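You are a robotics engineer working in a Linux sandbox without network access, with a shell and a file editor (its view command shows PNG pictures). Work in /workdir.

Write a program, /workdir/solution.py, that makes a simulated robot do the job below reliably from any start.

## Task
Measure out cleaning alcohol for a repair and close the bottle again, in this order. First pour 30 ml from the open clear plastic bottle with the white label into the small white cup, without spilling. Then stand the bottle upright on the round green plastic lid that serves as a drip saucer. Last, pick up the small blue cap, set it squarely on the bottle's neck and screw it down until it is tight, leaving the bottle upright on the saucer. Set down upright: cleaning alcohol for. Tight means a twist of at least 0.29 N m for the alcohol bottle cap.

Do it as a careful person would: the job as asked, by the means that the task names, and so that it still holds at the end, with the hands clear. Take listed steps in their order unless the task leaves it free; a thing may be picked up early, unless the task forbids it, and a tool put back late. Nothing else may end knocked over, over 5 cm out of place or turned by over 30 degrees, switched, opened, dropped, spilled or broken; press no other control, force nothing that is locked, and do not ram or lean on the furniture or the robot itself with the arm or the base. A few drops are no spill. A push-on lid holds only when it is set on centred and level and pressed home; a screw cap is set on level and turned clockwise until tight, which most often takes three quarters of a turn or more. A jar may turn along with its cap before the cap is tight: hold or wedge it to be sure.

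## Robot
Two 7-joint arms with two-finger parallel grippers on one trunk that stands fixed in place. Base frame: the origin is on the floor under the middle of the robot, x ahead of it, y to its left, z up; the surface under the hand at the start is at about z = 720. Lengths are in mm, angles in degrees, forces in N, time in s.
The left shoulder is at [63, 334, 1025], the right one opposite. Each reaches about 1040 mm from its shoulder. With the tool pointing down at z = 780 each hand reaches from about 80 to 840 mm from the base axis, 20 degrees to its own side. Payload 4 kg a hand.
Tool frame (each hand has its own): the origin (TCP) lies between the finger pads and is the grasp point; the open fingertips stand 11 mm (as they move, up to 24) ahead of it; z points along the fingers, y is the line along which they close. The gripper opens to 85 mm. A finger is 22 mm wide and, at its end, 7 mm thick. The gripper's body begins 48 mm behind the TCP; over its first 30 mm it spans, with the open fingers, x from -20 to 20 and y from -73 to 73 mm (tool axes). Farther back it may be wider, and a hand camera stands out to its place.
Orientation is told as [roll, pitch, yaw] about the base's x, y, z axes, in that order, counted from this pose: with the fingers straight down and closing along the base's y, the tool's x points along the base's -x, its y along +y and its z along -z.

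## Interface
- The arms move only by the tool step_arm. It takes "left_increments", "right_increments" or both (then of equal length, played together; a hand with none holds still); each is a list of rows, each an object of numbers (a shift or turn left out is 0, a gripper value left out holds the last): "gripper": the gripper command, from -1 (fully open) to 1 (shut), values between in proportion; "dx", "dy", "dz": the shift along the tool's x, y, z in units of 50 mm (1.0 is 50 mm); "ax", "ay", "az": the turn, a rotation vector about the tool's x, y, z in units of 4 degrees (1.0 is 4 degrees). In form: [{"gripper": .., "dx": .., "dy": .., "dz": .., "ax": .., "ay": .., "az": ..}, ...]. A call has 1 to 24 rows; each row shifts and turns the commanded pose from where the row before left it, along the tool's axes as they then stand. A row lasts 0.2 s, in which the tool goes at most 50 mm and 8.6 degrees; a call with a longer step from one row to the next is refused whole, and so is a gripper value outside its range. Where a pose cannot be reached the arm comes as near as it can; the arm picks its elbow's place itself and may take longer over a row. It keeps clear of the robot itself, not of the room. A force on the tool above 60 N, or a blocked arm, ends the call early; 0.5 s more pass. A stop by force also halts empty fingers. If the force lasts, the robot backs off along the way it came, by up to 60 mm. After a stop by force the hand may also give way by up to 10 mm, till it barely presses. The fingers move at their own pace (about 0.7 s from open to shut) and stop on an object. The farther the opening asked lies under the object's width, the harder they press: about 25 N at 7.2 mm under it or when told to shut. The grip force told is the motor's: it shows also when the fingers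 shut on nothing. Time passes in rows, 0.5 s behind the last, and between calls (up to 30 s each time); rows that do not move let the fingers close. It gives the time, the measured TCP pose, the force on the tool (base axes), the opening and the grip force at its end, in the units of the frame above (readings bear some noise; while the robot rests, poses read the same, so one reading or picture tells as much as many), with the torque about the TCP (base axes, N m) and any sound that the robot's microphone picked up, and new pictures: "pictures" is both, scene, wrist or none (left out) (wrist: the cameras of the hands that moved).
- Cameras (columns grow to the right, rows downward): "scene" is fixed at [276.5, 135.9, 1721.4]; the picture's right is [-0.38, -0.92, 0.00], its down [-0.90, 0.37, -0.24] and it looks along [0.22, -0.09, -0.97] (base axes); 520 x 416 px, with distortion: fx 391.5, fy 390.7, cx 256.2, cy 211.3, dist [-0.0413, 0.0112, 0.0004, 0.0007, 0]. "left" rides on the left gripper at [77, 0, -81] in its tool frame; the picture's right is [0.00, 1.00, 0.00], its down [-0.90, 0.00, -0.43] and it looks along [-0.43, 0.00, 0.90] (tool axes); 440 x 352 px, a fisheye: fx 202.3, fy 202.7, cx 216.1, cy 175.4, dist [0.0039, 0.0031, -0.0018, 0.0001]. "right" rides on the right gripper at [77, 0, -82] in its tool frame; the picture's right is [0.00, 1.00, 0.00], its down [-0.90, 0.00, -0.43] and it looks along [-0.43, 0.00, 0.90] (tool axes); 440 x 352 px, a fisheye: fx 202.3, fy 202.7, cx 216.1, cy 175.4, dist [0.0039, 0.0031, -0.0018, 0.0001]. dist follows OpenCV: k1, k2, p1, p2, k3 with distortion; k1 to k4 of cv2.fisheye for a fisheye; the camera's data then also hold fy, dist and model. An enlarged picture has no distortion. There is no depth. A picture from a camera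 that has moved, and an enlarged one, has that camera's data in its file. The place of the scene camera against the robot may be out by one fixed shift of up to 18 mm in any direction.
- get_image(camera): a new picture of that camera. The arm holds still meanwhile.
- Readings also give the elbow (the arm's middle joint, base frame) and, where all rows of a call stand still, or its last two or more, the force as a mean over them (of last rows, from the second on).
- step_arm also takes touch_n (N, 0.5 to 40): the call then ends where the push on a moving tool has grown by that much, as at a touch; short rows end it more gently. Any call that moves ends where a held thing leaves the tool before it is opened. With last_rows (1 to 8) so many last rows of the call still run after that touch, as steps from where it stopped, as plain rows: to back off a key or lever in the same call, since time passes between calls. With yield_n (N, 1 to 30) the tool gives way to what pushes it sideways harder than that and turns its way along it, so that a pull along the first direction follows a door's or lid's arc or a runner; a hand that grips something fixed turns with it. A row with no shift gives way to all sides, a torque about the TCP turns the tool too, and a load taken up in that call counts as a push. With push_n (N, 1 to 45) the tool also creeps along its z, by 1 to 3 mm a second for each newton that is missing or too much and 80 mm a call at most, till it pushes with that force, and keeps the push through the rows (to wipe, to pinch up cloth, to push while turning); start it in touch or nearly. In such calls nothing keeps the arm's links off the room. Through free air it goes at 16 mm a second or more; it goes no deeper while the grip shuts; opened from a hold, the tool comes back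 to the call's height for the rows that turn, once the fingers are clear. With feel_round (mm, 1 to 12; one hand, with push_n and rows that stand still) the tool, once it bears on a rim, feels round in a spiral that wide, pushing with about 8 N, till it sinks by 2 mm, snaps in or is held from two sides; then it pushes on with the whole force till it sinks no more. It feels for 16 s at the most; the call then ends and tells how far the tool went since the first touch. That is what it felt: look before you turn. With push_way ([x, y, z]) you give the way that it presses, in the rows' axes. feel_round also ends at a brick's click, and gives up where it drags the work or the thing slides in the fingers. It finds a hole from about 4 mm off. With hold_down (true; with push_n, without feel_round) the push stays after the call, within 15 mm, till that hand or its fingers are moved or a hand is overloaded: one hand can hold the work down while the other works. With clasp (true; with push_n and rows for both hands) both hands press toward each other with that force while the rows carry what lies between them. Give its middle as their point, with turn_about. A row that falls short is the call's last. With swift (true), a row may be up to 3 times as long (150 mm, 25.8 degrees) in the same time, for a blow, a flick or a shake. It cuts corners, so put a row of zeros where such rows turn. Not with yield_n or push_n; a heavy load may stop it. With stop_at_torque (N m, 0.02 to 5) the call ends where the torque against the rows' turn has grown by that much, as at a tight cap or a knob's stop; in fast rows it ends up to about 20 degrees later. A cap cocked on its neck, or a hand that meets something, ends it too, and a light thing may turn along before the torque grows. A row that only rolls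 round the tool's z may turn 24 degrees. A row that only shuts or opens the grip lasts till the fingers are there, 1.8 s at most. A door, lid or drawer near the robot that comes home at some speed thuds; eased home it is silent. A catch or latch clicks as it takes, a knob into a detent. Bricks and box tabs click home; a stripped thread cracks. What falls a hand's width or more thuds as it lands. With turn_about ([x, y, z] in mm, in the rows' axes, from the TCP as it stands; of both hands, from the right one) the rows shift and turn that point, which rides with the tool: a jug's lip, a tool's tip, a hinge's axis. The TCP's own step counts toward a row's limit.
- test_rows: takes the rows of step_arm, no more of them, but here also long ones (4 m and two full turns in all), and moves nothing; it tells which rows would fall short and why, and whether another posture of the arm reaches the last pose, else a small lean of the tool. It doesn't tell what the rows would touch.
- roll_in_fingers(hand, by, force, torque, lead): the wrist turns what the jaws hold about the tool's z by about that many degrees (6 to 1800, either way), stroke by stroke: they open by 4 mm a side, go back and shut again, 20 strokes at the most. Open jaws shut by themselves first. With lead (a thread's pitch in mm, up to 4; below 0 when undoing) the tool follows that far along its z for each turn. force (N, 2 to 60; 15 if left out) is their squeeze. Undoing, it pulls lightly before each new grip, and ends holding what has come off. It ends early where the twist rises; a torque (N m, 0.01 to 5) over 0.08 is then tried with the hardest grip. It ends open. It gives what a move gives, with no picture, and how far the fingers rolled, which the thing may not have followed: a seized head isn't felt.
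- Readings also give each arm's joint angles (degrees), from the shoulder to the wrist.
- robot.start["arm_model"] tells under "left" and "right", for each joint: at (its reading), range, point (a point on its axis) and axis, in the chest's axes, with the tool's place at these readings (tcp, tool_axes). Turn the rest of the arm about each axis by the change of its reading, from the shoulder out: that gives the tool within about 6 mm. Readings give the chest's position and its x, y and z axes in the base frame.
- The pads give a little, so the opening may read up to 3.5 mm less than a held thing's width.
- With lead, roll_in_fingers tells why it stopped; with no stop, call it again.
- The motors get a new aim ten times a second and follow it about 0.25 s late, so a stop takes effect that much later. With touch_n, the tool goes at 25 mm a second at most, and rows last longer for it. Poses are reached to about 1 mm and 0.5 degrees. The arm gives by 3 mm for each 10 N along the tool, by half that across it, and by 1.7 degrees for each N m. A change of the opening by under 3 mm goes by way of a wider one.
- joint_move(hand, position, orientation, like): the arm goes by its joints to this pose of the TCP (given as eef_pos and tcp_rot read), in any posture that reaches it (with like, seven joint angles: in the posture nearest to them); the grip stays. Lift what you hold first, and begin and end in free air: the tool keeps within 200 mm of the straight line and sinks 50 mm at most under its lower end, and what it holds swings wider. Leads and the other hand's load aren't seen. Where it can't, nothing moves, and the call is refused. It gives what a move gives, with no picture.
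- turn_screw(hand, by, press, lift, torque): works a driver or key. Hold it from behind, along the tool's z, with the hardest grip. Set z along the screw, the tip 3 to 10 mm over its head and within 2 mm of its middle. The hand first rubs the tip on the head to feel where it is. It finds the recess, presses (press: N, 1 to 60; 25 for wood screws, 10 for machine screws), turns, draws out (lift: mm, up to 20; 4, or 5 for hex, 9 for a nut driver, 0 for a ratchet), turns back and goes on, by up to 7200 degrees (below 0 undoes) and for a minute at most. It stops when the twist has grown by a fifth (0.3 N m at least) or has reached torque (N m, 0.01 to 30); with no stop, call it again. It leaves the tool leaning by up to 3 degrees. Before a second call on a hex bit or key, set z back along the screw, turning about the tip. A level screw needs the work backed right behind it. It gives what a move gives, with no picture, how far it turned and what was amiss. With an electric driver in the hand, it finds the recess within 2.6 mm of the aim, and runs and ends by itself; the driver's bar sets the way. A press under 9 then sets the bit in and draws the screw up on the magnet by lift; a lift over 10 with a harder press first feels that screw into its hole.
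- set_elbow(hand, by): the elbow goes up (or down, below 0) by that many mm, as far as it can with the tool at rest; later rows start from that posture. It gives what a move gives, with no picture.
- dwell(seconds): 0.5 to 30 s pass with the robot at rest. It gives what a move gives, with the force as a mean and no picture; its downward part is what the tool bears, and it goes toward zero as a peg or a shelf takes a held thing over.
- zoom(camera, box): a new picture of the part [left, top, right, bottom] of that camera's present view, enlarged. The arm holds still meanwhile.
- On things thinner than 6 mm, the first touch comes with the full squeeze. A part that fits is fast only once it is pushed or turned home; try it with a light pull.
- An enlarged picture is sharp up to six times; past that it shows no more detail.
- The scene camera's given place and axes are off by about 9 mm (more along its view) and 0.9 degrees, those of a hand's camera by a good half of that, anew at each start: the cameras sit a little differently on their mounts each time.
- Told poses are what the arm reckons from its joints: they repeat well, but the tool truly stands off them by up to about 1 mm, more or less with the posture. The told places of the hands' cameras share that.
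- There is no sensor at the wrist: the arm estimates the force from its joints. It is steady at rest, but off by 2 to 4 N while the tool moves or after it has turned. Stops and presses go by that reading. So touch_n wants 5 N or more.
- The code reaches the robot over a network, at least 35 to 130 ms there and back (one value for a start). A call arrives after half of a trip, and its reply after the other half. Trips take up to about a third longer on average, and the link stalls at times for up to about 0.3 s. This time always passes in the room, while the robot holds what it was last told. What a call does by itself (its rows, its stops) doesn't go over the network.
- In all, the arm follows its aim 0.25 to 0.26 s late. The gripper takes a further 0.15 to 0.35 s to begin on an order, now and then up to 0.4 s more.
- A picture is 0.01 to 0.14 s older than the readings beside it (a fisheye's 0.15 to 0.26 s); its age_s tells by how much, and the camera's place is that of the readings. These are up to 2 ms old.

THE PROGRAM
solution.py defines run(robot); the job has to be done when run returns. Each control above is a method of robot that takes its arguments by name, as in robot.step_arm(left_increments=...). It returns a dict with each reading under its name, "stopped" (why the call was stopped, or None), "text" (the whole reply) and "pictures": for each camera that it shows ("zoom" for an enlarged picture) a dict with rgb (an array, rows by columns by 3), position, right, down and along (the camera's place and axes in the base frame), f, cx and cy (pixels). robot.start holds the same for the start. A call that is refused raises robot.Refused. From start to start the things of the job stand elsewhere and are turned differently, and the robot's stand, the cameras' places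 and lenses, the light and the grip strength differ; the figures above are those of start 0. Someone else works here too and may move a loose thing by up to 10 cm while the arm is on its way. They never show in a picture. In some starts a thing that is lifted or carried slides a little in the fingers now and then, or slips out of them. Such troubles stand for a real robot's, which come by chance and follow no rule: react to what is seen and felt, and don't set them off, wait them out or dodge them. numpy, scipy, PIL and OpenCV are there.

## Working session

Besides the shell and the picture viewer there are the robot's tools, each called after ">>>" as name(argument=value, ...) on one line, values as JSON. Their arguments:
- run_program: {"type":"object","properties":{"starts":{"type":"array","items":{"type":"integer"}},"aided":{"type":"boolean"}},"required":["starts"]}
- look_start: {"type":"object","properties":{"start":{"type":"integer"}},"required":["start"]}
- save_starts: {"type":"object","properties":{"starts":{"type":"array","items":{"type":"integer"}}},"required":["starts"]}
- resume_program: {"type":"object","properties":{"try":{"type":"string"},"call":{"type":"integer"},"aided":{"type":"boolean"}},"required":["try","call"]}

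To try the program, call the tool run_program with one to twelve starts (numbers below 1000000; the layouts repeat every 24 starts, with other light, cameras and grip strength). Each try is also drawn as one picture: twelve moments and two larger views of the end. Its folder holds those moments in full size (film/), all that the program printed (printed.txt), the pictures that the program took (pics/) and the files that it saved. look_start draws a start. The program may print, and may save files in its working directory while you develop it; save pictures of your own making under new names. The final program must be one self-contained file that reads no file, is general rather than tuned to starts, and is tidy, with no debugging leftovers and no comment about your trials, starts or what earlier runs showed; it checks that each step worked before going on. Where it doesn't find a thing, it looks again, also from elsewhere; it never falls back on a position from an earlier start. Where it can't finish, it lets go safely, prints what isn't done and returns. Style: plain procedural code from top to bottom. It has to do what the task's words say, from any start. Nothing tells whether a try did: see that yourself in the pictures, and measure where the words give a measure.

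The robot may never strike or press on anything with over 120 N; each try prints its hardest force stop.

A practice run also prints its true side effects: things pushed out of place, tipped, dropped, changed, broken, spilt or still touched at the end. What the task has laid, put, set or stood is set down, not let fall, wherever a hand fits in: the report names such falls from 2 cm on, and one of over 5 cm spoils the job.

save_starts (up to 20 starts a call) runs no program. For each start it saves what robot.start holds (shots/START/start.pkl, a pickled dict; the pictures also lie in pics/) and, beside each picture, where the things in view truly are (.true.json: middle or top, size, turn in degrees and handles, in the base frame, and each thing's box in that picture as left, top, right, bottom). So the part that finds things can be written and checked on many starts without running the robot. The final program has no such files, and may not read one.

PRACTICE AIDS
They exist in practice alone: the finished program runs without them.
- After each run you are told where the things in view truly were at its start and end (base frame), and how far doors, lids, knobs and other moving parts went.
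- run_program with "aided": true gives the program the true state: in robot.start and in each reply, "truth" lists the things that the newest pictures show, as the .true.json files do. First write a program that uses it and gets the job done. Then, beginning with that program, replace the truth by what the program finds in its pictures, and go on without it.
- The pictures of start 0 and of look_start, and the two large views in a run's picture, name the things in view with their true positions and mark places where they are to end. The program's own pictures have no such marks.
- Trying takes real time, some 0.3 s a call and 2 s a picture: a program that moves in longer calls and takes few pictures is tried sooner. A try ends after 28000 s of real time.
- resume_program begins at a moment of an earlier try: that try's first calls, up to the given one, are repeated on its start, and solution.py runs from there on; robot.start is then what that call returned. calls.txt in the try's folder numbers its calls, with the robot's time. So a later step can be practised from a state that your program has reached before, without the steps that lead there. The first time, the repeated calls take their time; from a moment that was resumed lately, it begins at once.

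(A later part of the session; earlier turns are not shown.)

```bash
cd /workdir; sed -n 1000,1540p solution.py
```

```text
def carrying_options(goal, onward):
    """Ways to carry the upright bottle to a pose of the hand: low where possible, or else over things."""
    foot = held_bottle()[0]
    goal_height = (goal[0] + goal[1] @ state["grip"][0])[2]
    for height, back, aside in CARRY_WAYS:
        lifted = upright_at(flat(foot) + UP * (TABLE + height))
        over = goal[0] + UP * (TABLE + height - goal_height), goal[1]
        axes = rotation(UP * (heading_of(goal[1][:, 2]) - heading_of(lifted[1][:, 2])) / 2) @ lifted[1]
        halfway = (lifted[0] + over[0]) / 2 - unit(flat(axes[:, 2])) * back + axes[:, 1] * aside, axes
        yield height / 70 + np.hypot(back, aside) / 700, [pose("left"), lifted, halfway, over, goal, *onward]


def carry(options, purpose):
    """Carry the bottle by the best of some options, and return what else that option tells."""
    foot = held_bottle()[0]
    obstacles = posts("cup") + [post for post in posts("saucer") if norm(flat(post[0] - foot)) > 95]
    for _, way, *rest in islice(ranked("left", options, obstacles), 12):
        if in_reach("left", way[1:]):
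            move("left", way[1], step=6, turn=2)
            move("left", *way[2:4], step=14, turn=4)
            see_held_bottle()
            return rest
    raise RuntimeError(f"the left arm has no free way to {purpose}")


def set_bottle_down(spot):
    """Bring the bottle upright over a spot near by, sink until it stands, and let go."""
    foot = held_bottle()[0]
    level = UP * max(foot[2], TABLE + 20)
    move("left", upright_at(flat(foot) + level), upright_at(flat(spot) + level), step=10, turn=2)
    for _ in range(3):
        see_held_bottle()
        move("left", upright_at(spot + UP * 9), step=6, turn=2)
        touched = touch_down("left", 16)
        see_held_bottle()
        foot, frame = held_bottle()
        if touched and foot[2] < spot[2] + 3.5 and lean_of(frame[:, 2]) < 4:
            places["bottle"] = flat(foot) + UP * spot[2]
            let_go_of_bottle()
            return
    raise RuntimeError("the bottle did not come to stand")


def put_bottle_aside(leftward=0):
    wanted = flat(held_bottle()[0]) + [0, leftward, TABLE]
    spots = grid(wanted, (120, 120, 0), 30)
    options = [(cost + norm(spot - wanted) / 100, way, spot)
               for spot in spots[room_at(spots, "cup", "saucer", "cap") > 50]
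               for cost, way in carrying_options(upright_at(spot + UP * 18), [])]
    set_bottle_down(*carry(options, "a free spot"))


def standing_options():
    """Ways to a stop beside the saucer, from where it can be seen."""
    for turn in range(-75, 76, 15):
        heading = outward("left", places["saucer"]) + turn
        frame = rotation(UP * heading)
        over = hand_for(places["saucer"] + BOTTLE_STAND, frame)
        for side in (-50, 50):
            beside = hand_for(places["saucer"] - towards(heading + side) * 120 + UP * 18, frame)
            ease = rate("left", [beside, over], posts("cup"))[0]
            for cost, way in carrying_options(beside, [(over[0] + UP * 90, over[1])]) if ease > 0 else ():
                yield cost + abs(turn) / 200 - ease, way


def stand_bottle_on_saucer():
    """Have the bottle standing on the saucer, and within reach as long as it is to be capped."""
    for _ in range(6):
        if capping_reach(places["saucer"]) > CAPPING_REACH + 5 and not state["tight"]:
            free_saucer()
            fetch_saucer()
        if on_saucer() and not state["grip"]:
            return
        take_bottle()
        planned = places["saucer"]
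        carry(standing_options(), "the saucer")
        see_from_carry("saucer")
        if norm(places["saucer"] - planned) < 10:
            set_bottle_down(places["saucer"] + BOTTLE_STAND)
            if not (settle("left", "bottle") and sight("left", "saucer")):
                raise RuntimeError("the bottle is not seen standing on the saucer")
    raise RuntimeError("the bottle did not get onto the saucer")


def free_saucer():
    """Stand the bottle on the table, on the side away from the cap if it comes off the saucer."""
    if on_saucer() and not state["grip"]:
        take_bottle()
        put_bottle_aside(170 if places["cap"][1] < places["saucer"][1] + 70 else -170)
    clear_hands()


def on_saucer():
    return norm(flat(places["bottle"] - places["saucer"])) < 20


def see_from_carry(name):
    """See a thing from the hand that carries the bottle, or else with the scene camera."""
    if not (settle("left", name) or search("scene", name, TABLE_MIDDLE, TABLE_REACH)):
        raise RuntimeError(f"the {name} is no longer where it was")


# ---------------------------------------------------------------- pouring

def pouring_pose(heading, side, tilt):
    """The hand's pose with the bottle tilted to one side of the heading, towards the cup."""
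    ahead = towards(heading + side)
    tilted = rotation(np.cross(UP, ahead) * tilt)
    back, height = (np.interp(tilt, LIP_WAY[:, 0], column) for column in LIP_WAY.T[1:])
    lip = places["cup"] - towards(heading + 55 * np.sign(side)) * back + UP * height
    return hand_for(lip - tilted @ (ahead * MOUTH_RADIUS + UP * MOUTH_HEIGHT), tilted @ rotation(UP * heading))


def pouring_options():
    for turn in range(-120, 121, 15):
        heading = outward("left", places["cup"]) + turn
        for side in (-80, -65, 65, 80):
            tilting = [pouring_pose(heading, side, tilt) for tilt in (0, 45, 92)]
            ease = rate("left", tilting, [])[0]
            for cost, way in carrying_options(tilting[0], []) if ease > 0 else ():
                yield cost + abs(turn) / 300 - abs(side) / 50 - ease, way, heading, side


def tilt_bottle(heading, side, end, turn):
    start = lean_of(held_bottle()[1][:, 2])
    tilts = np.linspace(start, end, int(abs(end - start) / turn) + 2)[1:]
    move("left", *(pouring_pose(heading, side, tilt) for tilt in tilts), step=12)


def cup_volume():
    """The liquid in the cup in ml, from the height at which its tint ends on the far wall."""
    picture = close_up("left", places["cup"], *SIZES["cup"], margin=4)
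    found = picture and locate(picture, SHAPES["cup"], places["cup"], (4.5, 4.5, 0), 1)
    if not found or found["score"] < LEAST_SCORES["cup"]:
        raise RuntimeError("the cup is no longer seen in its place")
    heights = np.arange(0, 45, 0.25)
    radii = np.interp(heights, *CUP_INSIDE)
    far_side = np.radians(heading_of(found["place"] - picture["position"])) + np.linspace(-0.5, 0.5, 41)
    wall = found["place"] + np.array([ring(radius, height, far_side) for radius, height in zip(radii, heights)])
    tint = sample(tones(picture, 1.5), project(picture, wall))[..., 1:].sum(axis=2)
    fall = gaussian_filter1d(np.median(tint[:-8] - tint[8:], axis=1), 1.5)
    level = heights[4:-4][fall.argmax()] if fall.max() > 0.022 else 0
    return np.pi * (radii[(heights > CUP_FLOOR) & (heights <= level)] ** 2).sum() * 0.25 / 1000


def trickle(heading, side, limit, volume):
    """Tilt on up to a limit while watching the cup, until the dose is in or the flow has had its time."""
    # While liquid runs in, the level reads some 3 ml low.
    enough = max(DOSE - 3, volume + 1.5)
    tilt_bottle(heading, side, 72, 5)
    for tilt in [*np.linspace(75, limit, 7), *[None] * 8]:
        before, volume = volume, cup_volume()
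        if volume + np.clip(volume - before, 0, 2) >= enough:
            return
        if tilt:
            see_held_bottle()
            if not well_held(14):
                return
            tilt_bottle(heading, side, tilt, 1)
        else:
            call("dwell", seconds=0.5)


def pour():
    limit = FLOW_TILT + (DOSE + 0.5) / FLOW_PER_DEGREE
    for _ in range(10):
        take_bottle()
        planned = places["cup"]
        heading, side = carry(pouring_options(), "the cup")
        see_from_carry("cup")
        see_held_bottle()
        if norm(places["cup"] - planned) > 10 or not well_held():
            continue
        move("left", pouring_pose(heading, side, 0), step=10, turn=2)
        volume = cup_volume()
        if volume < DOSE - 2:
            try:
                trickle(heading, side, limit, volume)
            finally:
                tilt_bottle(heading, side, 0, 3.5)
            call("dwell", seconds=1)
            volume = cup_volume()
            see_held_bottle()
        if volume >= DOSE - 2:
            print(f"The cup holds {volume:.1f} ml.")
            return
        if well_held(14):
            limit += min(0.7 * (DOSE - volume) / FLOW_PER_DEGREE, 3)
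    raise RuntimeError("the dose did not get into the cup")


# ---------------------------------------------------------------- fetching the cap

def pinch_pose(place, heading, dip):
    """The hand's pose with the lowest part of the fingertips at a place."""
    axes = aim(heading, dip)
    return place - axes @ [np.clip((dip - 90) / 3.3, -11, 11), 0, 23], axes


def pinch_way(place, heading, dip):
    """Stops on the way down to a pinch of the cap."""
    grip, axes = pinch_pose(place, heading, dip)
    stops = [(grip + UP * 20 - axes[:, 2] * 70, axes), (grip + UP * 14, axes), (grip, axes)]
    return [aloft(*stops[0]), *stops, (grip + UP * 15, axes)]


def pinch_cap(hand, options, obstacles):
    """Pinch the cap, lightly since its flat edge is easily squeezed out; lift it and return the rest of the way."""
    for _ in range(4):
        set_opening(hand, PINCH_OPENING)
        _, (grip, axes), *state["trail"] = come_near(hand, "cap", options, obstacles, 2)
        move_exactly(hand, grip + UP * 10, axes)
        if not touch_down(hand, 17):
            raise RuntimeError("the fingertips did not come down beside the cap")
        press(hand, 7, [{}] * 4 + [{"gripper": gripper_value(CAP_WIDTH - 1)}] + [{}] * 5)
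        if not play(hand, rows_through(hand, [(grip + UP * 17, axes)], 4, 1)) and holds(hand, CAP_WIDTH):
            return state["trail"]
    raise RuntimeError("the fingers did not get hold of the cap")


def lay_cap_down(hand):
    if not touch_down(hand, 36):
        raise RuntimeError("the cap did not come down on the table")
    shift(hand, UP * 1.5)
    set_opening(hand, 45)
    shift(hand, UP * 30, step=8)


def put_cap_back(hand):
    """Take the held cap back along its way and lay it down where it was."""
    nearest = np.argmin([norm(position - pose(hand)[0]) + norm(turn_between(axes, pose(hand)[1]))
                         for position, axes in state["trail"]])
    shift(hand, UP * max(state["trail"][nearest][0][2] - pose(hand)[0][2], 0), step=8)
    move(hand, *state["trail"][nearest::-1], step=20)
    lay_cap_down(hand)


def rim_gap(place, heading):
    """How far the fingertips stay from the saucer's rim when they come down around a place."""
    tips = place + grid(np.zeros(3), (10, 25, 0), 5) @ aim(heading, 90).T
    return np.abs(norm(flat(tips - places["saucer"]), axis=1) - RIM_RADIUS).min()


def spots_for_cap():
    """A few roomy spots near the cap, well within the right hand's reach and on its side of the saucer."""
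    spots = grid(TABLE_MIDDLE, (260, 400, 0), 20)
    room = np.minimum(room_at(spots) + 50, room_at(spots, "bottle", "cup", "saucer"))
    away = norm(spots - places["cap"], axis=1)
    lacks = [125 - room, 50 - away, np.abs(capping_reach(spots) - 550) - 100,
             (spots[:, 1] - places["saucer"][1] + 60) / 5]
    return spots[np.argsort(away + 8 * np.maximum(lacks, 0).sum(axis=0))[:30:10]]


def relaying_options(hand):
    """Ways to take the cap to a roomy spot; an upturned one is there tipped beyond upright."""
    turn_over = state["upturned"] and not cap_at_saucer()
    for rank, spot in enumerate(spots_for_cap()):
        ahead = outward(hand, spot)
        for turn in range(-165, 166, 15):
            heading = outward(hand, places["cap"]) + turn
            cost = rank / 5 + abs(turn) / 400 + (hand == "left") / 5
            for dip, offset in ((45, 0), (30, 0), (65, 0), (90, 0), (90, 6), (90, -6)):
                place = places["cap"] + towards(heading) * offset
                way = [pinch_pose(spot + UP * 15, ahead, dip), pinch_pose(spot + UP * 90, ahead, 90)]
                extra = 2 + abs(dip - 45) / 150 + abs(offset) / 15 + max(7 - rim_gap(place, heading), 0) / 3
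                yield cost + extra, pinch_way(place, heading, dip) + way
            for aside in (-140, -90, 90, 140) if turn_over else ():
                way = [pinch_pose(spot + UP * height, ahead + spin, dip) for height, spin, dip in
                       ((15, 0, 30), (25, 0, 90), (25, aside, 90), (18, aside, 135), (90, aside, 90))]
                yield cost + abs(aside) / 1000, pinch_way(places["cap"], heading, 30) + way


def cap_at_saucer():
    return norm(flat(places["cap"] - places["saucer"])) < SIZES["saucer"][0] + 30


def relay_cap():
    obstacles = partial(posts, "bottle", "cup")
    clear_hands()
    if cap_at_saucer() or not any(best_of(hand, relaying_options(hand), obstacles()) for hand in ("right", "left")):
        free_saucer()
    for hand in ("right", "left"):
        set_opening(hand, PINCH_OPENING)
    hand = handiest(relaying_options, obstacles(), "get at the cap")
    *way, lookout = pinch_cap(hand, relaying_options, obstacles)
    move(hand, *way, step=15)
    lay_cap_down(hand)
    places["cap"] = flat(lookout[0]) + UP * TABLE
    move(hand, lookout)
    if not settle(hand, "cap"):
        raise RuntimeError("the cap is not where it was laid")
    clear_hands()


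def at_rim(heading, side, outside, height):
    """The hand's pose with the cap over the saucer's rim, or outside it, to one side of the bottle."""
    place = places["saucer"] + towards(heading + side * 120) * (RIM_RADIUS + outside)
    return pinch_pose(place + UP * height, heading, CAP_DIP)


def picking_options(holder, hand):
    """Ways to pick up the cap and take it past the saucer's rim to the neck, crosswise to the holding hand."""
    obstacles, picks, ends = around_holder(holder), [], []
    for turn in range(-120, 121, 15):
        picks.append((abs(turn) / 300, pinch_way(places["cap"], outward(hand, places["cap"]) + turn, CAP_DIP)))
    for turn in range(-30, 46, 15):
        heading = heading_of(holder[1][:, 2]) + 90 + turn
        before = [pinch_pose(places["bottle"] - towards(heading) * back + UP * 140, heading, CAP_DIP)
                  for back in (60, 0)]
        ends += [(abs(turn) / 150 + side / 3, [*(at_rim(heading, side, 35, up) for up in (15, 143)), *before])
                 for side in (-1, 1)]
    for (cost, pick), (extra, end) in product(*(ranked(hand, part, obstacles) for part in (picks, ends))):
        yield cost + extra + norm(turn_between(pick[-1][1], end[0][1])) / 300, pick + end


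def screwing_way(holder, top):
    """Stops on the way down over the cap, and the end of a stroke of the wrist."""
    heading = heading_of(holder[1][:, 2]) + 90
    return [(top + UP * 100 - towards(outward("right", top)) * 60, aim(heading, 90)),
            *((top + UP * 45, aim(heading - turn, 90)) for turn in (0, 100))]


def around_holder(holder):
    """The obstacles for the right hand while the left one holds the bottle."""
    centres, radii = arm_balls("left", *holder, postures("left", *holder)[1])
    return posts("bottle", "cup") + list(zip(centres, radii, centres[:, 2] + radii))


def holding_options(hand):
    """Ways to take hold of the bottle on the saucer that leave room to fetch the cap and to turn it."""
    for turn in range(-90, 91, 10):
        ways = list(ranked(hand, grasp_ways(turn, 8, 52, 10), posts("cup")))
        if ways:
            cost, way = ways[0]
            obstacles = around_holder(way[-1])
            ease = rate("right", screwing_way(way[-1], places["bottle"] + UP * CAPPED_HEIGHT), obstacles)[0]
            if ease > 0 and not state["capped"]:
                pick = best_of("right", picking_options(way[-1], "right"), obstacles)
                cost, ease = (cost + pick[0], min(ease, rate("right", pick[1], obstacles)[0])) if pick else (0, 0)
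            if ease > 0:
                yield cost - ease, way


def ready_cap():
    """Shift the cap, or turn it over, until it lies the right way up where it can be picked up."""
    for _ in range(5):
        if not state["upturned"] and not cap_at_saucer():
            stand_bottle_on_saucer()
            set_opening("right", PINCH_OPENING)
            if best_of("left", holding_options("left"), posts("cup")):
                return
        relay_cap()
    raise RuntimeError("the cap did not come to lie ready")


def deepen_grip():
    """Press the cap on the saucer's rim, so that it slides well up between the pads, and squeeze it."""
    position, axes = pose("right")
    if not sight("right", "saucer"):
        raise RuntimeError("the right camera does not show the saucer")
    over = at_rim(heading_of(axes[:, 2]), np.sign((places["saucer"] - position) @ axes[:, 1]), 0, 14)
    move_exactly("right", *over)
    touched = touch_down("right", 14)
    press("right", 18, [{}] * 10 + [{"gripper": gripper_value(CAP_WIDTH - 4.1)}] + [{}] * 4)
    sunk = over[0][2] - pose("right")[0][2]
    move_exactly("right", *over, step=4)
    move("right", (position, axes), step=12)
    if not (touched and sunk > 9 and holds("right", CAP_WIDTH)) or reading("right", "opening") > CAP_WIDTH + 1.8:
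        raise RuntimeError("the cap did not slide squarely up between the fingers")


def pick_up_cap():
    holder = pose("left")
    way = pinch_cap("right", partial(picking_options, holder), partial(around_holder, holder))
    if state["upturned"]:
        raise RuntimeError("the cap is upside down")
    move("right", way[1], step=15)
    deepen_grip()
    move("right", *way[2:-1], step=20)


# ---------------------------------------------------------------- screwing the cap on

def see_part(camera, shape, foot, least_score):
    """Find the neck, or the cap while it is off the table; return the middle of its top and its axis."""
    name, height, lean = ("neck", NECK_HEIGHT, 0.01) if shape is NECK else ("cap", CAP_HEIGHT, 8)
    picture = close_up(camera, foot, 14, height, margin=14)
    found = picture and locate(picture, shape, foot, (9, 9, 4.5), 2, lean)
    if not found or found["score"] < least_score:
        raise RuntimeError(f"the {camera} camera does not show the {name} upright")
    return found["place"] + found["axes"][:, 2] * height, found["axes"][:, 2]


def held_cap_top():
    position, axes = pose("right")
    return position + axes @ [-11, 0, 23] + UP * CAP_DEPTH


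def see_held_cap(camera):
    call("dwell", seconds=0.5)
    if not holds("right", CAP_WIDTH):
        raise RuntimeError("the cap has left the fingers")
    shape, least_score = (LIFTED_CAP, 0.55) if camera == "right" else (CAP_SKIRT, 0.7)
    return see_part(camera, shape, held_cap_top() - UP * CAP_HEIGHT, least_score)


def seat_cap():
    """Line the cap up with the neck, each camera judging across its view, and lower it onto the thread."""
    top = see_held_cap("right")[0]
    from_above, mouth = (see_part(camera, NECK, places["bottle"] + UP * (MOUTH_HEIGHT - NECK_HEIGHT), 0.33)[0]
                         for camera in ("right", "left"))
    position, axes = pose("right")
    position += flat(from_above - top) + UP * (mouth[2] + 4 + CAP_HEIGHT - held_cap_top()[2])
    along, across = unit(flat(pose("left")[1][:, 2])), pose("left")[1][:, 1]
    for nudge in (0, 1.5, -3, 4.5, -6):
        position = position + along * nudge
        for _ in range(4):
            move_exactly("right", position, axes)
            top, axis = see_held_cap("left")
            aside = (mouth - top) @ across
            if abs(aside) < 0.6 and lean_of(axis) < 1.5:
                break
            righting = rotation(np.degrees(np.cross(axis, UP)))
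            position, axes = top + across * aside + righting @ (position - top), righting @ axes
        hover = pose("right")[0][2]
        touched = touch_down("right", 20)
        standing = top[2] - (hover - pose("right")[0][2]) - mouth[2]
        if touched and 4.3 < standing < 8.5 and holds("right", CAP_WIDTH):
            press("right", 5, [{}] * 3)
            set_opening("right", 45)
            state["capped"] = True
            shift("right", UP * 25, step=8)
            return
    raise RuntimeError("the cap did not settle on the thread")


def see_seated_cap():
    call("dwell", seconds=0.5)
    return see_part("left", LIFTED_CAP, places["bottle"] + UP * (CAPPED_HEIGHT - CAP_HEIGHT), 0.55)


def tighten_cap():
    """Take the seated cap deep between the fingers and turn it until it is tight."""
    top = see_seated_cap()[0]
    way = screwing_way(pose("left"), top)
    axes = way[0][1]
    swing("right", way)
    move("right", way[1])
    for twist in TIGHT_TWISTS:
        set_opening("right", 45)
        move_exactly("right", top + UP * 14, axes)
        stopped = call("roll_in_fingers", hand="right", by=540, force=15, torque=twist, lead=3)["stopped"]
        set_opening("right", 45)
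        move("right", (top + UP * 45, pose("right")[1]), (top + UP * 45, axes), step=8)
        top, axis = see_seated_cap()
        if "rose to the torque" in (stopped or "") and lean_of(axis) < 3:
            state["tight"] = True
            print(f"The cap sits squarely and took a twist of {twist} N m.")
            return
    raise RuntimeError("the cap did not become tight")


def close_bottle():
    if not state["capped"]:
        ready_cap()
    stand_bottle_on_saucer()
    close_on_bottle(holding_options)
    if not state["capped"]:
        pick_up_cap()
        seat_cap()
    tighten_cap()
    clear_hands()


# ---------------------------------------------------------------- the job

def clear_hands():
    """Set down whatever is held, and take the open hands to their rests."""
    for hand in ("right", "left"):
        if holds(hand, CAP_WIDTH) and not state["capped"]:
            put_cap_back(hand)
        if hand == "left" and holds(hand, BOTTLE_WIDTH) and state["grip"]:
            put_bottle_aside()
        if hand == "left" and (holds(hand, BOTTLE_WIDTH) or state["grip"]):
            let_go_of_bottle()
        rise(hand)
        if reading(hand, "opening") < FULL_OPENING - 5:
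            set_opening(hand, FULL_OPENING)
        park(hand)


def look_around():
    clear_hands()
    pictures = survey("left") + survey("right")
    find_again(*(name for name in SHAPES if name not in places))
    chart_room(pictures)


def tidy_up():
    """Put the saucer back, and make sure that the closed bottle still stands on it."""
    return_saucer()
    find_again("saucer", "bottle")
    stand_bottle_on_saucer()
    clear_hands()


def succeeds(*actions):
    try:
        for action in actions:
            action()
    except (RuntimeError, state["robot"].Refused) as trouble:
        print(f"Trouble: {trouble}")
        return False
    return True


def run(robot):
    cameras = ("scene", "left", "right")
    places.clear()
    state.update(robot=robot, now=robot.start, views={}, grip=None, home=None, trail=[],
                 upturned=False, capped=False, tight=False,
                 mounts=dict.fromkeys(cameras, np.zeros(6)), doubts=dict.fromkeys(cameras, 8.0))
    wide_view("scene")
    steps = [(look_around, "finding the things"), (fetch_saucer, "getting the saucer within reach"),
             (pour, "pouring 30 ml into the cup"), (stand_bottle_on_saucer, "standing the bottle on the saucer"),
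             (close_bottle, "screwing the cap tight"), (tidy_up, "leaving the saucer in its place")]
    afresh = [clear_hands, partial(find_again, "saucer", "bottle", "cup", "cap")]
    for count, (step, _) in enumerate(steps):
        for retry in range(ATTEMPTS):
            state["retry"] = retry
            if succeeds(*afresh if count and retry else [], step):
                break
        else:
            succeeds(clear_hands, return_saucer)
            print("Not done:", ", ".join(purpose for _, purpose in steps[count:]))
            return
    print("The job is done.")
```

>>> run_program(starts=[108,109,110,111,112,113,114,115,116,117,118,119])

```text
start 108: the program ran to its end; ended at 474 s after 394 calls; force stops 0; side effects: none; picture: runs/045_start108/film.png
truly, at the start (base frame, mm): cleaning alcohol bottle middle [338.0, -62.0, 777.0], turned 142.0 degrees; parts washing cup middle [576.0, 118.0, 745.0], turned 110.0 degrees; green plastic lid middle [827.0, 5.0, 724.0], turned 99.0 degrees; glass fuse middle [450.0, -258.0, 723.0], turned 100.0 degrees; blackened fuse middle [500.0, -258.0, 723.0], turned 100.0 degrees; dusting brush middle [498.0, -415.0, 724.0], turned 10.0 degrees; alcohol bottle cap middle [500.0, -108.0, 721.0], turned 90.0 degrees; grey 9 V battery middle [528.0, -500.0, 728.0], turned -180.0 degrees; blue 9 V battery middle [528.0, -540.0, 728.0], turned -180.0 degrees; sorting tray middle [380.0, -540.0, 731.0], turned 90.0 degrees
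truly, at the end (base frame, mm): cleaning alcohol bottle middle [824.0, 8.0, 780.0], turned -134.0 degrees; parts washing cup middle [576.0, 118.0, 745.0], turned 110.0 degrees; green plastic lid middle [824.0, 1.0, 724.0], turned 112.0 degrees; dusting brush middle [498.0, -415.0, 724.0], turned 10.0 degrees; grey 9 V battery middle [528.0, -500.0, 728.0], turned -180.0 degrees; blue 9 V battery middle [528.0, -540.0, 728.0], turned -180.0 degrees; sorting tray middle [380.0, -540.0, 731.0], turned 90.0 degrees; blackened fuse middle [500.0, -258.0, 723.0], turned 100.0 degrees
truly, parts that move: spares drawer slides from 0 (shut) to 280 (open) mm: 0 at the start, 0 to 0 on the way, 0 at the end; tool drawer slides from 0 (shut) to 280 (open) mm: 0 at the start, 0 to 0 on the way, 0 at the end
The cup holds 31.3 ml.
The cap sits squarely and took a twist of 0.42 N m.
The job is done.

start 109: the program ran to its end; ended at 414 s after 348 calls; force stops 0; side effects: none; picture: runs/045_start109/film.png
truly, at the start (base frame, mm): cleaning alcohol bottle middle [367.0, -28.0, 777.0], turned 106.0 degrees; parts washing cup middle [319.0, 97.0, 745.0], turned -105.0 degrees; green plastic lid middle [575.0, 55.0, 724.0], turned -5.0 degrees; blackened fuse middle [390.0, -300.0, 723.0], turned 100.0 degrees; alcohol bottle cap middle [390.0, -150.0, 721.0], turned 90.0 degrees; glass fuse middle [340.0, -300.0, 723.0], turned 100.0 degrees; dusting brush middle [498.0, -415.0, 724.0], turned 10.0 degrees; grey 9 V battery middle [528.0, -500.0, 728.0], turned -180.0 degrees; blue 9 V battery middle [528.0, -540.0, 728.0], turned -180.0 degrees; sorting tray middle [380.0, -540.0, 731.0], turned 90.0 degrees
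truly, at the end (base frame, mm): cleaning alcohol bottle middle [572.0, 63.0, 780.0], turned 152.0 degrees; parts washing cup middle [319.0, 97.0, 745.0], turned -105.0 degrees; green plastic lid middle [574.0, 53.0, 724.0], turned -6.0 degrees; dusting brush middle [498.0, -415.0, 724.0], turned 10.0 degrees; grey 9 V battery middle [528.0, -500.0, 728.0], turned -180.0 degrees; blue 9 V battery middle [528.0, -540.0, 728.0], turned -180.0 degrees; sorting tray middle [380.0, -540.0, 731.0], turned 90.0 degrees; blackened fuse middle [390.0, -300.0, 723.0], turned 100.0 degrees; glass fuse middle [340.0, -300.0, 723.0], turned 100.0 degrees; alcohol bottle cap middle [572.0, 63.0, 840.0], turned 134.0 degrees
truly, parts that move: spares drawer slides from 0 (shut) to 280 (open) mm: 0 at the start, 0 to 0 on the way, 0 at the end; tool drawer slides from 0 (shut) to 280 (open) mm: 0 at the start, 0 to 0 on the way, 0 at the end
The cup holds 29.0 ml.
The cap sits squarely and took a twist of 0.42 N m.
The job is done.

start 110: the program ran to its end; ended at 378 s after 306 calls; force stops 0; side effects: none; picture: runs/045_start110/film.png
truly, at the start (base frame, mm): cleaning alcohol bottle middle [633.0, 124.0, 777.0], turned 179.0 degrees; parts washing cup middle [311.0, 220.0, 745.0], turned -8.0 degrees; green plastic lid middle [560.0, -45.0, 724.0], turned -88.0 degrees; alcohol bottle cap middle [500.0, -134.0, 721.0], turned 90.0 degrees; glass fuse middle [450.0, -284.0, 723.0], turned 100.0 degrees; blackened fuse middle [500.0, -284.0, 723.0], turned 100.0 degrees
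truly, at the end (base frame, mm): cleaning alcohol bottle middle [557.0, -39.0, 780.0], turned 66.0 degrees; parts washing cup middle [311.0, 220.0, 745.0], turned -8.0 degrees; green plastic lid middle [560.0, -46.0, 724.0], turned -88.0 degrees; dusting brush middle [498.0, -465.0, 724.0], turned 10.0 degrees; grey 9 V battery middle [528.0, -550.0, 728.0], turned -180.0 degrees; glass fuse middle [450.0, -284.0, 723.0], turned 100.0 degrees; blackened fuse middle [500.0, -284.0, 723.0], turned 100.0 degrees; blue 9 V battery middle [528.0, -590.0, 728.0], turned -180.0 degrees; sorting tray middle [380.0, -590.0, 731.0], turned 90.0 degrees; alcohol bottle cap middle [557.0, -39.0, 840.0], turned -170.0 degrees
The cup holds 31.3 ml.
The cap sits squarely and took a twist of 0.42 N m.
The job is done.

start 111: the program ran to its end; ended at 492 s after 411 calls; force stops 0; side effects: none; picture: runs/045_start111/film.png
truly, at the start (base frame, mm): cleaning alcohol bottle middle [468.0, 111.0, 777.0], turned 113.0 degrees; parts washing cup middle [361.0, 377.0, 745.0], turned -171.0 degrees; green plastic lid middle [602.0, -175.0, 724.0], turned 72.0 degrees; alcohol bottle cap middle [428.0, -100.0, 721.0], turned 90.0 degrees; blackened fuse middle [428.0, -250.0, 723.0], turned 100.0 degrees; glass fuse middle [378.0, -250.0, 723.0], turned 100.0 degrees; dusting brush middle [548.0, -365.0, 724.0], turned 10.0 degrees; grey 9 V battery middle [578.0, -450.0, 728.0], turned -180.0 degrees
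truly, at the end (base frame, mm): cleaning alcohol bottle middle [600.0, -168.0, 780.0], turned -148.0 degrees; parts washing cup middle [361.0, 377.0, 745.0], turned -171.0 degrees; green plastic lid middle [601.0, -175.0, 724.0], turned 72.0 degrees; sorting tray middle [430.0, -490.0, 731.0], turned 90.0 degrees; grey 9 V battery middle [578.0, -450.0, 728.0], turned -180.0 degrees; dusting brush middle [548.0, -365.0, 724.0], turned 10.0 degrees; blue 9 V battery middle [578.0, -490.0, 728.0], turned -180.0 degrees; alcohol bottle cap middle [600.0, -168.0, 840.0], turned -150.0 degrees; blackened fuse middle [428.0, -250.0, 723.0], turned 100.0 degrees
truly, parts that move: spares drawer slides from 0 (shut) to 280 (open) mm: 0 at the start, 0 to 0 on the way, 0 at the end; tool drawer slides from 0 (shut) to 280 (open) mm: 0 at the start, 0 to 0 on the way, 0 at the end
The cup holds 32.2 ml.
The cap sits squarely and took a twist of 0.42 N m.
The job is done.

start 112: the program ran to its end; ended at 430 s after 343 calls; force stops 0; side effects: none; picture: runs/045_start112/film.png
truly, at the start (base frame, mm): cleaning alcohol bottle middle [619.0, -185.0, 777.0], turned -86.0 degrees; parts washing cup middle [519.0, 329.0, 745.0], turned 33.0 degrees; green plastic lid middle [795.0, -164.0, 724.0], turned -17.0 degrees; glass fuse middle [492.0, -300.0, 723.0], turned 100.0 degrees; blackened fuse middle [542.0, -300.0, 723.0], turned 100.0 degrees; alcohol bottle cap middle [542.0, -150.0, 721.0], turned 90.0 degrees; dusting brush middle [598.0, -415.0, 724.0], turned 10.0 degrees; grey 9 V battery middle [628.0, -500.0, 728.0], turned -180.0 degrees; sorting tray middle [480.0, -540.0, 731.0], turned 90.0 degrees
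truly, at the end (base frame, mm): cleaning alcohol bottle middle [735.0, -220.0, 780.0], turned -62.0 degrees; parts washing cup middle [519.0, 329.0, 745.0], turned 33.0 degrees; green plastic lid middle [734.0, -228.0, 724.0], turned -16.0 degrees; sorting tray middle [480.0, -540.0, 731.0], turned 90.0 degrees; dusting brush middle [598.0, -415.0, 724.0], turned 10.0 degrees; blackened fuse middle [542.0, -300.0, 723.0], turned 100.0 degrees; grey 9 V battery middle [628.0, -500.0, 728.0], turned -180.0 degrees; blue 9 V battery middle [628.0, -540.0, 728.0], turned -180.0 degrees; alcohol bottle cap middle [735.0, -220.0, 840.0], turned 126.0 degrees
truly, parts that move: spares drawer slides from 0 (shut) to 280 (open) mm: 0 at the start, 0 to 0 on the way, 0 at the end
The cup holds 30.8 ml.
The cap sits squarely and took a twist of 0.42 N m.
The job is done.

start 113: the program ran to its end; ended at 583 s after 447 calls; force stops 0; side effects: none; picture: runs/045_start113/film.png
truly, at the start (base frame, mm): cleaning alcohol bottle middle [343.0, -90.0, 777.0], turned -4.0 degrees; parts washing cup middle [383.0, 151.0, 745.0], turned 95.0 degrees; green plastic lid middle [496.0, -230.0, 724.0], turned 72.0 degrees; dusting brush middle [548.0, -465.0, 724.0], turned 10.0 degrees; blackened fuse middle [387.0, -350.0, 723.0], turned 100.0 degrees; glass fuse middle [337.0, -350.0, 723.0], turned 100.0 degrees; grey 9 V battery middle [578.0, -550.0, 728.0], turned -180.0 degrees; sorting tray middle [430.0, -590.0, 731.0], turned 90.0 degrees; blue 9 V battery middle [578.0, -590.0, 728.0], turned -180.0 degrees; alcohol bottle cap middle [387.0, -200.0, 721.0], turned 90.0 degrees
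truly, at the end (base frame, mm): cleaning alcohol bottle middle [490.0, -223.0, 780.0], turned 57.0 degrees; parts washing cup middle [383.0, 151.0, 745.0], turned 95.0 degrees; green plastic lid middle [496.0, -230.0, 724.0], turned 72.0 degrees; alcohol bottle cap middle [490.0, -223.0, 840.0], turned -142.0 degrees; dusting brush middle [548.0, -465.0, 724.0], turned 10.0 degrees; blackened fuse middle [387.0, -350.0, 723.0], turned 100.0 degrees; glass fuse middle [337.0, -350.0, 723.0], turned 100.0 degrees; sorting tray middle [430.0, -590.0, 731.0], turned 90.0 degrees; grey 9 V battery middle [578.0, -550.0, 728.0], turned -180.0 degrees; blue 9 V battery middle [578.0, -590.0, 728.0], turned -180.0 degrees
truly, parts that move: spares drawer slides from 0 (shut) to 280 (open) mm: 0 at the start, 0 to 0 on the way, 0 at the end; tool drawer slides from 0 (shut) to 280 (open) mm: 0 at the start, 0 to 0 on the way, 0 at the end
The cup holds 29.9 ml.
Trouble: stopped in row 5 (right hand): the held thing left the tool; the commanded pose is now the measured one
Trouble: stopped in row 2 (right hand): the held thing left the tool; the commanded pose is now the measured one
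The cap sits squarely and took a twist of 0.42 N m.
The job is done.

start 114: the program ran to its end; ended at 542 s after 423 calls; force stops 0; side effects: none; picture: runs/045_start114/film.png
truly, at the start (base frame, mm): cleaning alcohol bottle middle [658.0, 7.0, 777.0], turned -173.0 degrees; parts washing cup middle [554.0, 304.0, 745.0], turned -120.0 degrees; green plastic lid middle [769.0, 106.0, 724.0], turned 105.0 degrees; alcohol bottle cap middle [590.0, -150.0, 721.0], turned 90.0 degrees; blackened fuse middle [590.0, -300.0, 723.0], turned 100.0 degrees; dusting brush middle [548.0, -415.0, 724.0], turned 10.0 degrees
truly, at the end (base frame, mm): cleaning alcohol bottle middle [764.0, 112.0, 780.0], turned -66.0 degrees; parts washing cup middle [554.0, 304.0, 745.0], turned -120.0 degrees; green plastic lid middle [764.0, 103.0, 724.0], turned 92.0 degrees; dusting brush middle [548.0, -415.0, 724.0], turned 10.0 degrees; sorting tray middle [430.0, -540.0, 731.0], turned 90.0 degrees; grey 9 V battery middle [578.0, -500.0, 728.0], turned -180.0 degrees; glass fuse middle [540.0, -300.0, 723.0], turned 100.0 degrees; blue 9 V battery middle [578.0, -540.0, 728.0], turned -180.0 degrees; blackened fuse middle [590.0, -300.0, 723.0], turned 100.0 degrees
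The cup holds 28.0 ml.
The cap sits squarely and took a twist of 0.42 N m.
The job is done.

start 115: the program ran to its end; ended at 563 s after 521 calls; force stops 0; side effects: none; picture: runs/045_start115/film.png
truly, at the start (base frame, mm): cleaning alcohol bottle middle [552.0, 282.0, 777.0], turned -151.0 degrees; parts washing cup middle [373.0, 299.0, 745.0], turned 161.0 degrees; green plastic lid middle [741.0, -84.0, 724.0], turned 94.0 degrees; alcohol bottle cap middle [550.0, -83.0, 721.0], turned 90.0 degrees; glass fuse middle [500.0, -233.0, 723.0], turned 100.0 degrees; blackened fuse middle [550.0, -233.0, 723.0], turned 100.0 degrees
truly, at the end (base frame, mm): cleaning alcohol bottle middle [770.0, -41.0, 780.0], turned 85.0 degrees; parts washing cup middle [373.0, 299.0, 745.0], turned 161.0 degrees; green plastic lid middle [767.0, -48.0, 724.0], turned 83.0 degrees; dusting brush middle [548.0, -415.0, 724.0], turned 10.0 degrees; sorting tray middle [430.0, -540.0, 731.0], turned 90.0 degrees; grey 9 V battery middle [578.0, -500.0, 728.0], turned -180.0 degrees; blue 9 V battery middle [578.0, -540.0, 728.0], turned -180.0 degrees; glass fuse middle [500.0, -233.0, 723.0], turned 100.0 degrees; blackened fuse middle [550.0, -233.0, 723.0], turned 100.0 degrees
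truly, parts that move: spares drawer slides from 0 (shut) to 280 (open) mm: 0 at the start, 0 to 0 on the way, 0 at the end
The cup holds 30.8 ml.
The cap sits squarely and took a twist of 0.42 N m.
The job is done.

start 116: the program ran to its end; ended at 507 s after 372 calls; force stops 0; side effects: none; picture: runs/045_start116/film.png
truly, at the start (base frame, mm): cleaning alcohol bottle middle [700.0, 178.0, 777.0], turned -63.0 degrees; parts washing cup middle [601.0, -100.0, 745.0], turned 8.0 degrees; green plastic lid middle [842.0, -40.0, 724.0], turned -59.0 degrees; glass fuse middle [649.0, -350.0, 723.0], turned 100.0 degrees; alcohol bottle cap middle [699.0, -200.0, 721.0], turned 90.0 degrees; blackened fuse middle [699.0, -350.0, 723.0], turned 100.0 degrees; dusting brush middle [598.0, -465.0, 724.0], turned 10.0 degrees
truly, at the end (base frame, mm): cleaning alcohol bottle middle [842.0, -35.0, 780.0], turned -160.0 degrees; parts washing cup middle [601.0, -100.0, 745.0], turned 8.0 degrees; green plastic lid middle [842.0, -40.0, 724.0], turned -50.0 degrees; dusting brush middle [598.0, -465.0, 724.0], turned 10.0 degrees; sorting tray middle [480.0, -590.0, 731.0], turned 90.0 degrees; grey 9 V battery middle [628.0, -550.0, 728.0], turned -180.0 degrees; glass fuse middle [649.0, -350.0, 723.0], turned 100.0 degrees; blue 9 V battery middle [628.0, -590.0, 728.0], turned -180.0 degrees; blackened fuse middle [699.0, -350.0, 723.0], turned 100.0 degrees
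truly, parts that move: spares drawer slides from 0 (shut) to 280 (open) mm: 0 at the start, 0 to 0 on the way, 0 at the end
The cup holds 30.8 ml.
The cap sits squarely and took a twist of 0.42 N m.
The job is done.

start 117: the program ran to its end; ended at 662 s after 542 calls; force stops 0; side effects: none; picture: runs/045_start117/film.png
truly, at the start (base frame, mm): cleaning alcohol bottle middle [341.0, 205.0, 777.0], turned -147.0 degrees; parts washing cup middle [502.0, 219.0, 745.0], turned -137.0 degrees; green plastic lid middle [571.0, 79.0, 724.0], turned 155.0 degrees; alcohol bottle cap middle [450.0, -150.0, 721.0], turned 90.0 degrees; glass fuse middle [400.0, -300.0, 723.0], turned 100.0 degrees; blackened fuse middle [450.0, -300.0, 723.0], turned 100.0 degrees
truly, at the end (base frame, mm): cleaning alcohol bottle middle [566.0, 86.0, 780.0], turned -147.0 degrees; parts washing cup middle [502.0, 219.0, 745.0], turned -137.0 degrees; green plastic lid middle [571.0, 78.0, 724.0], turned 156.0 degrees; dusting brush middle [498.0, -415.0, 724.0], turned 10.0 degrees; grey 9 V battery middle [528.0, -500.0, 728.0], turned -180.0 degrees; blue 9 V battery middle [528.0, -540.0, 728.0], turned -180.0 degrees; blackened fuse middle [450.0, -300.0, 723.0], turned 100.0 degrees; sorting tray middle [380.0, -540.0, 731.0], turned 90.0 degrees; glass fuse middle [400.0, -300.0, 723.0], turned 100.0 degrees; alcohol bottle cap middle [566.0, 86.0, 840.0], turned -151.0 degrees
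truly, parts that move: spares drawer slides from 0 (shut) to 280 (open) mm: 0 at the start, 0 to 0 on the way, 0 at the end
The cup holds 29.4 ml.
Trouble: the left camera does not show the cap upright
Trouble: the cap did not slide squarely up between the fingers
The cap sits squarely and took a twist of 0.42 N m.
The job is done.

start 118: the program ran to its end; ended at 492 s after 378 calls; force stops 0; side effects: none; picture: runs/045_start118/film.png
truly, at the start (base frame, mm): cleaning alcohol bottle middle [642.0, 168.0, 777.0], turned -27.0 degrees; parts washing cup middle [543.0, 280.0, 745.0], turned -114.0 degrees; green plastic lid middle [861.0, 19.0, 724.0], turned -7.0 degrees
truly, at the end (base frame, mm): cleaning alcohol bottle middle [857.0, 29.0, 780.0], turned -131.0 degrees; parts washing cup middle [543.0, 280.0, 745.0], turned -114.0 degrees; green plastic lid middle [859.0, 21.0, 724.0], turned -24.0 degrees; sorting tray middle [430.0, -490.0, 731.0], turned 90.0 degrees; grey 9 V battery middle [578.0, -450.0, 728.0], turned -180.0 degrees; dusting brush middle [548.0, -365.0, 724.0], turned 10.0 degrees; blue 9 V battery middle [578.0, -490.0, 728.0], turned -180.0 degrees; glass fuse middle [673.0, -250.0, 723.0], turned 100.0 degrees; blackened fuse middle [723.0, -250.0, 723.0], turned 100.0 degrees
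truly, parts that move: spares drawer slides from 0 (shut) to 280 (open) mm: 0 at the start, 0 to 0 on the way, 0 at the end
The cup holds 31.3 ml.
The cap sits squarely and took a twist of 0.42 N m.
The job is done.

start 119: the program ran to its end; ended at 467 s after 373 calls; force stops 0; side effects: none; picture: runs/045_start119/film.png
truly, at the start (base frame, mm): cleaning alcohol bottle middle [521.0, 132.0, 777.0], turned -19.0 degrees; parts washing cup middle [667.0, 150.0, 745.0], turned 147.0 degrees; green plastic lid middle [862.0, -51.0, 724.0], turned -98.0 degrees; alcohol bottle cap middle [629.0, -200.0, 721.0], turned 90.0 degrees; blackened fuse middle [629.0, -350.0, 723.0], turned 100.0 degrees; dusting brush middle [548.0, -465.0, 724.0], turned 10.0 degrees
truly, at the end (base frame, mm): cleaning alcohol bottle middle [860.0, -45.0, 780.0], turned 41.0 degrees; parts washing cup middle [667.0, 150.0, 745.0], turned 147.0 degrees; green plastic lid middle [861.0, -53.0, 724.0], turned -105.0 degrees; dusting brush middle [548.0, -465.0, 724.0], turned 10.0 degrees; glass fuse middle [579.0, -350.0, 723.0], turned 100.0 degrees; sorting tray middle [430.0, -590.0, 731.0], turned 90.0 degrees; grey 9 V battery middle [578.0, -550.0, 728.0], turned -180.0 degrees; blackened fuse middle [629.0, -350.0, 723.0], turned 100.0 degrees; blue 9 V battery middle [578.0, -590.0, 728.0], turned -180.0 degrees
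truly, parts that move: spares drawer slides from 0 (shut) to 280 (open) mm: 0 at the start, 0 to 0 on the way, 0 at the end; tool drawer slides from 0 (shut) to 280 (open) mm: 0 at the start, 0 to 0 on the way, 0 at the end
The cup holds 32.2 ml.
The cap sits squarely and took a twist of 0.42 N m.
The job is done.
```

View /workdir/runs/045_start112/film.png

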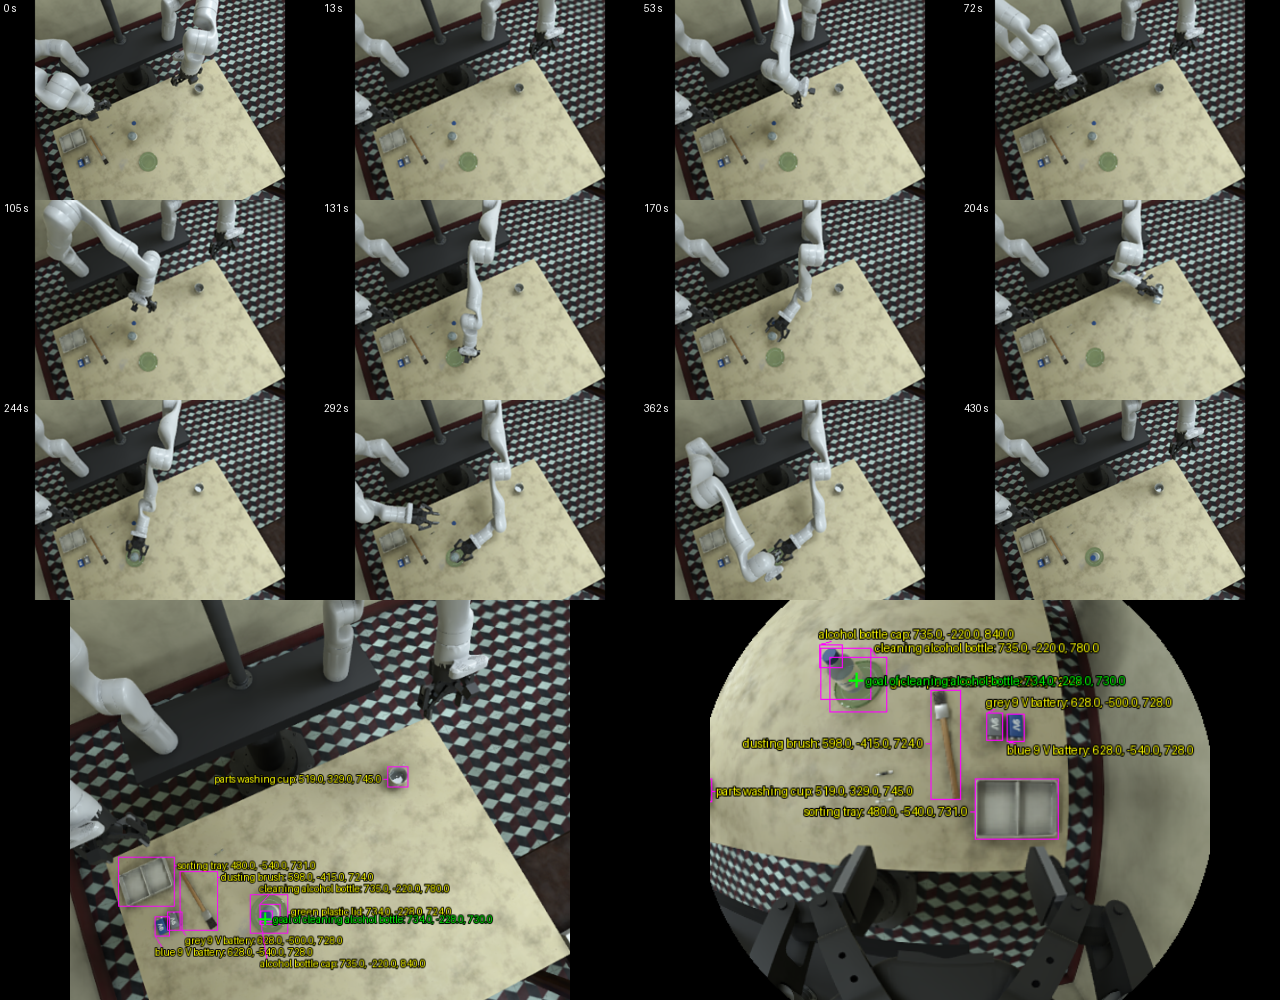

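View /workdir/runs/045_start115/film.png

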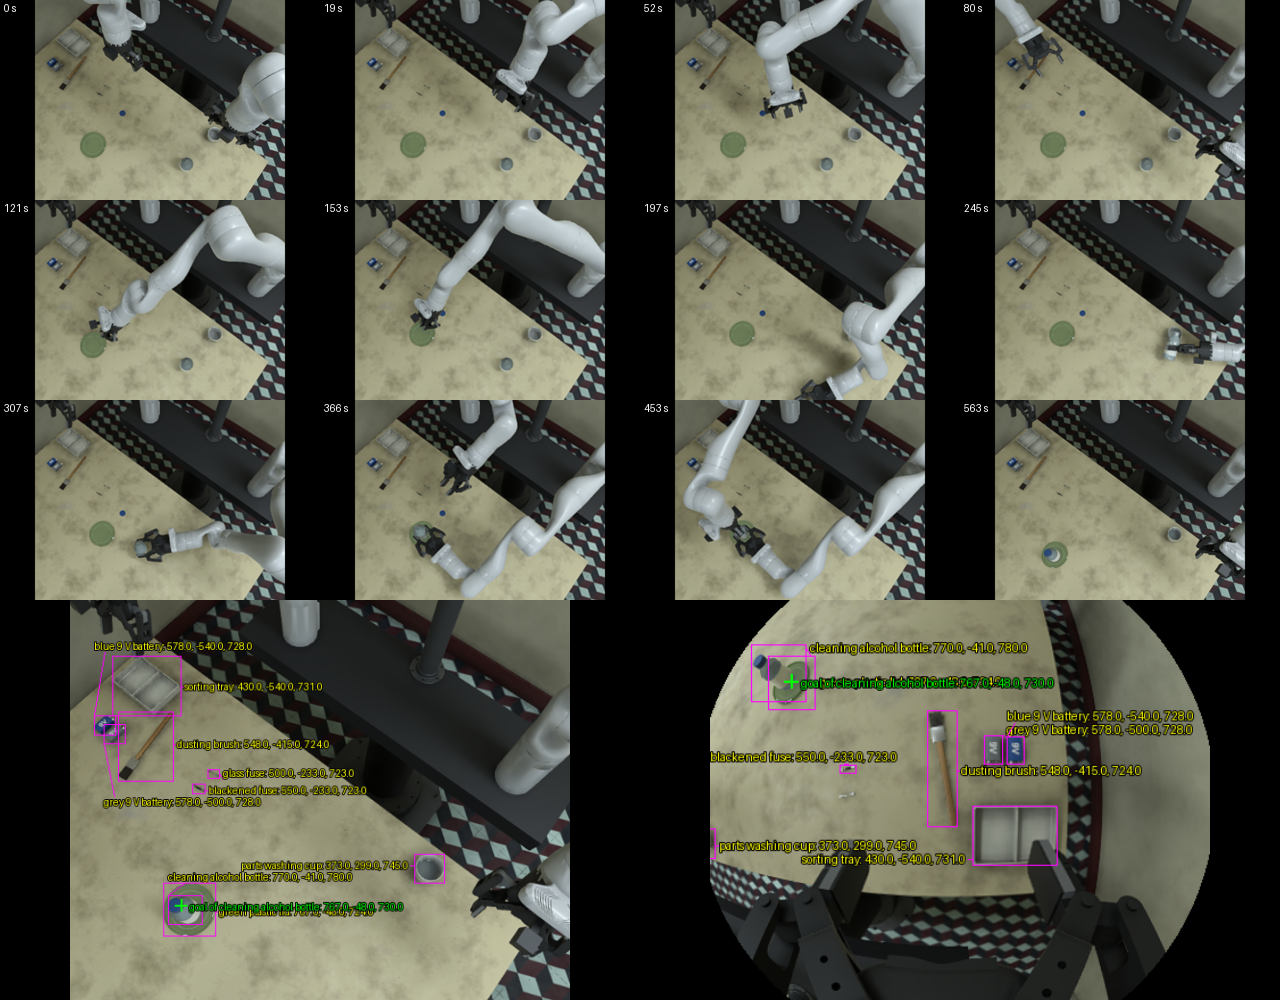

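```bash
cd /workdir; ls runs/045_start112 runs/045_start112/film; ls runs/045_start112/pics | wc -l; sed -n 55,100p runs/045_start112/calls.txt | cut -c1-200
```

```text
runs/045_start112:
calls.txt
film
film.png
pics
printed.txt
solution.py

runs/045_start112/film:
00_0s.png
01_13s.png
02_53s.png
03_72s.png
04_105s.png
05_131s.png
06_170s.png
07_204s.png
08_244s.png
09_292s.png
10_362s.png
11_430s.png
256
55 95.8 s joint_move
56 96.9 s dwell
57 97.0 s get_image
58 97.7 s zoom
59 98.2 s zoom
60 98.7 s zoom
61 99.2 s zoom
62 99.6 s zoom
63 105.0 s joint_move
64 106.1 s dwell
65 106.2 s get_image
66 106.8 s zoom
67 107.3 s zoom
68 107.8 s zoom
69 108.3 s zoom
70 108.8 s zoom
71 109.2 s zoom
72 117.1 s joint_move
73 120.0 s step_arm
74 123.6 s joint_move
75 123.7 s test_rows
76 123.8 s test_rows
77 126.0 s step_arm
78 126.1 s zoom
79 127.4 s dwell
80 127.5 s zoom
81 127.9 s test_rows
82 129.3 s step_arm
83 129.4 s zoom
84 129.8 s get_image
85 130.0 s zoom
86 131.3 s dwell
87 131.4 s zoom
88 131.7 s test_rows
89 133.9 s step_arm
90 138.0 s joint_move
91 138.1 s test_rows
92 138.2 s test_rows
93 140.2 s step_arm
94 140.3 s zoom
95 141.6 s dwell
96 141.7 s zoom
97 142.1 s test_rows
98 143.5 s step_arm
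99 143.6 s zoom
100 144.9 s dwell
```

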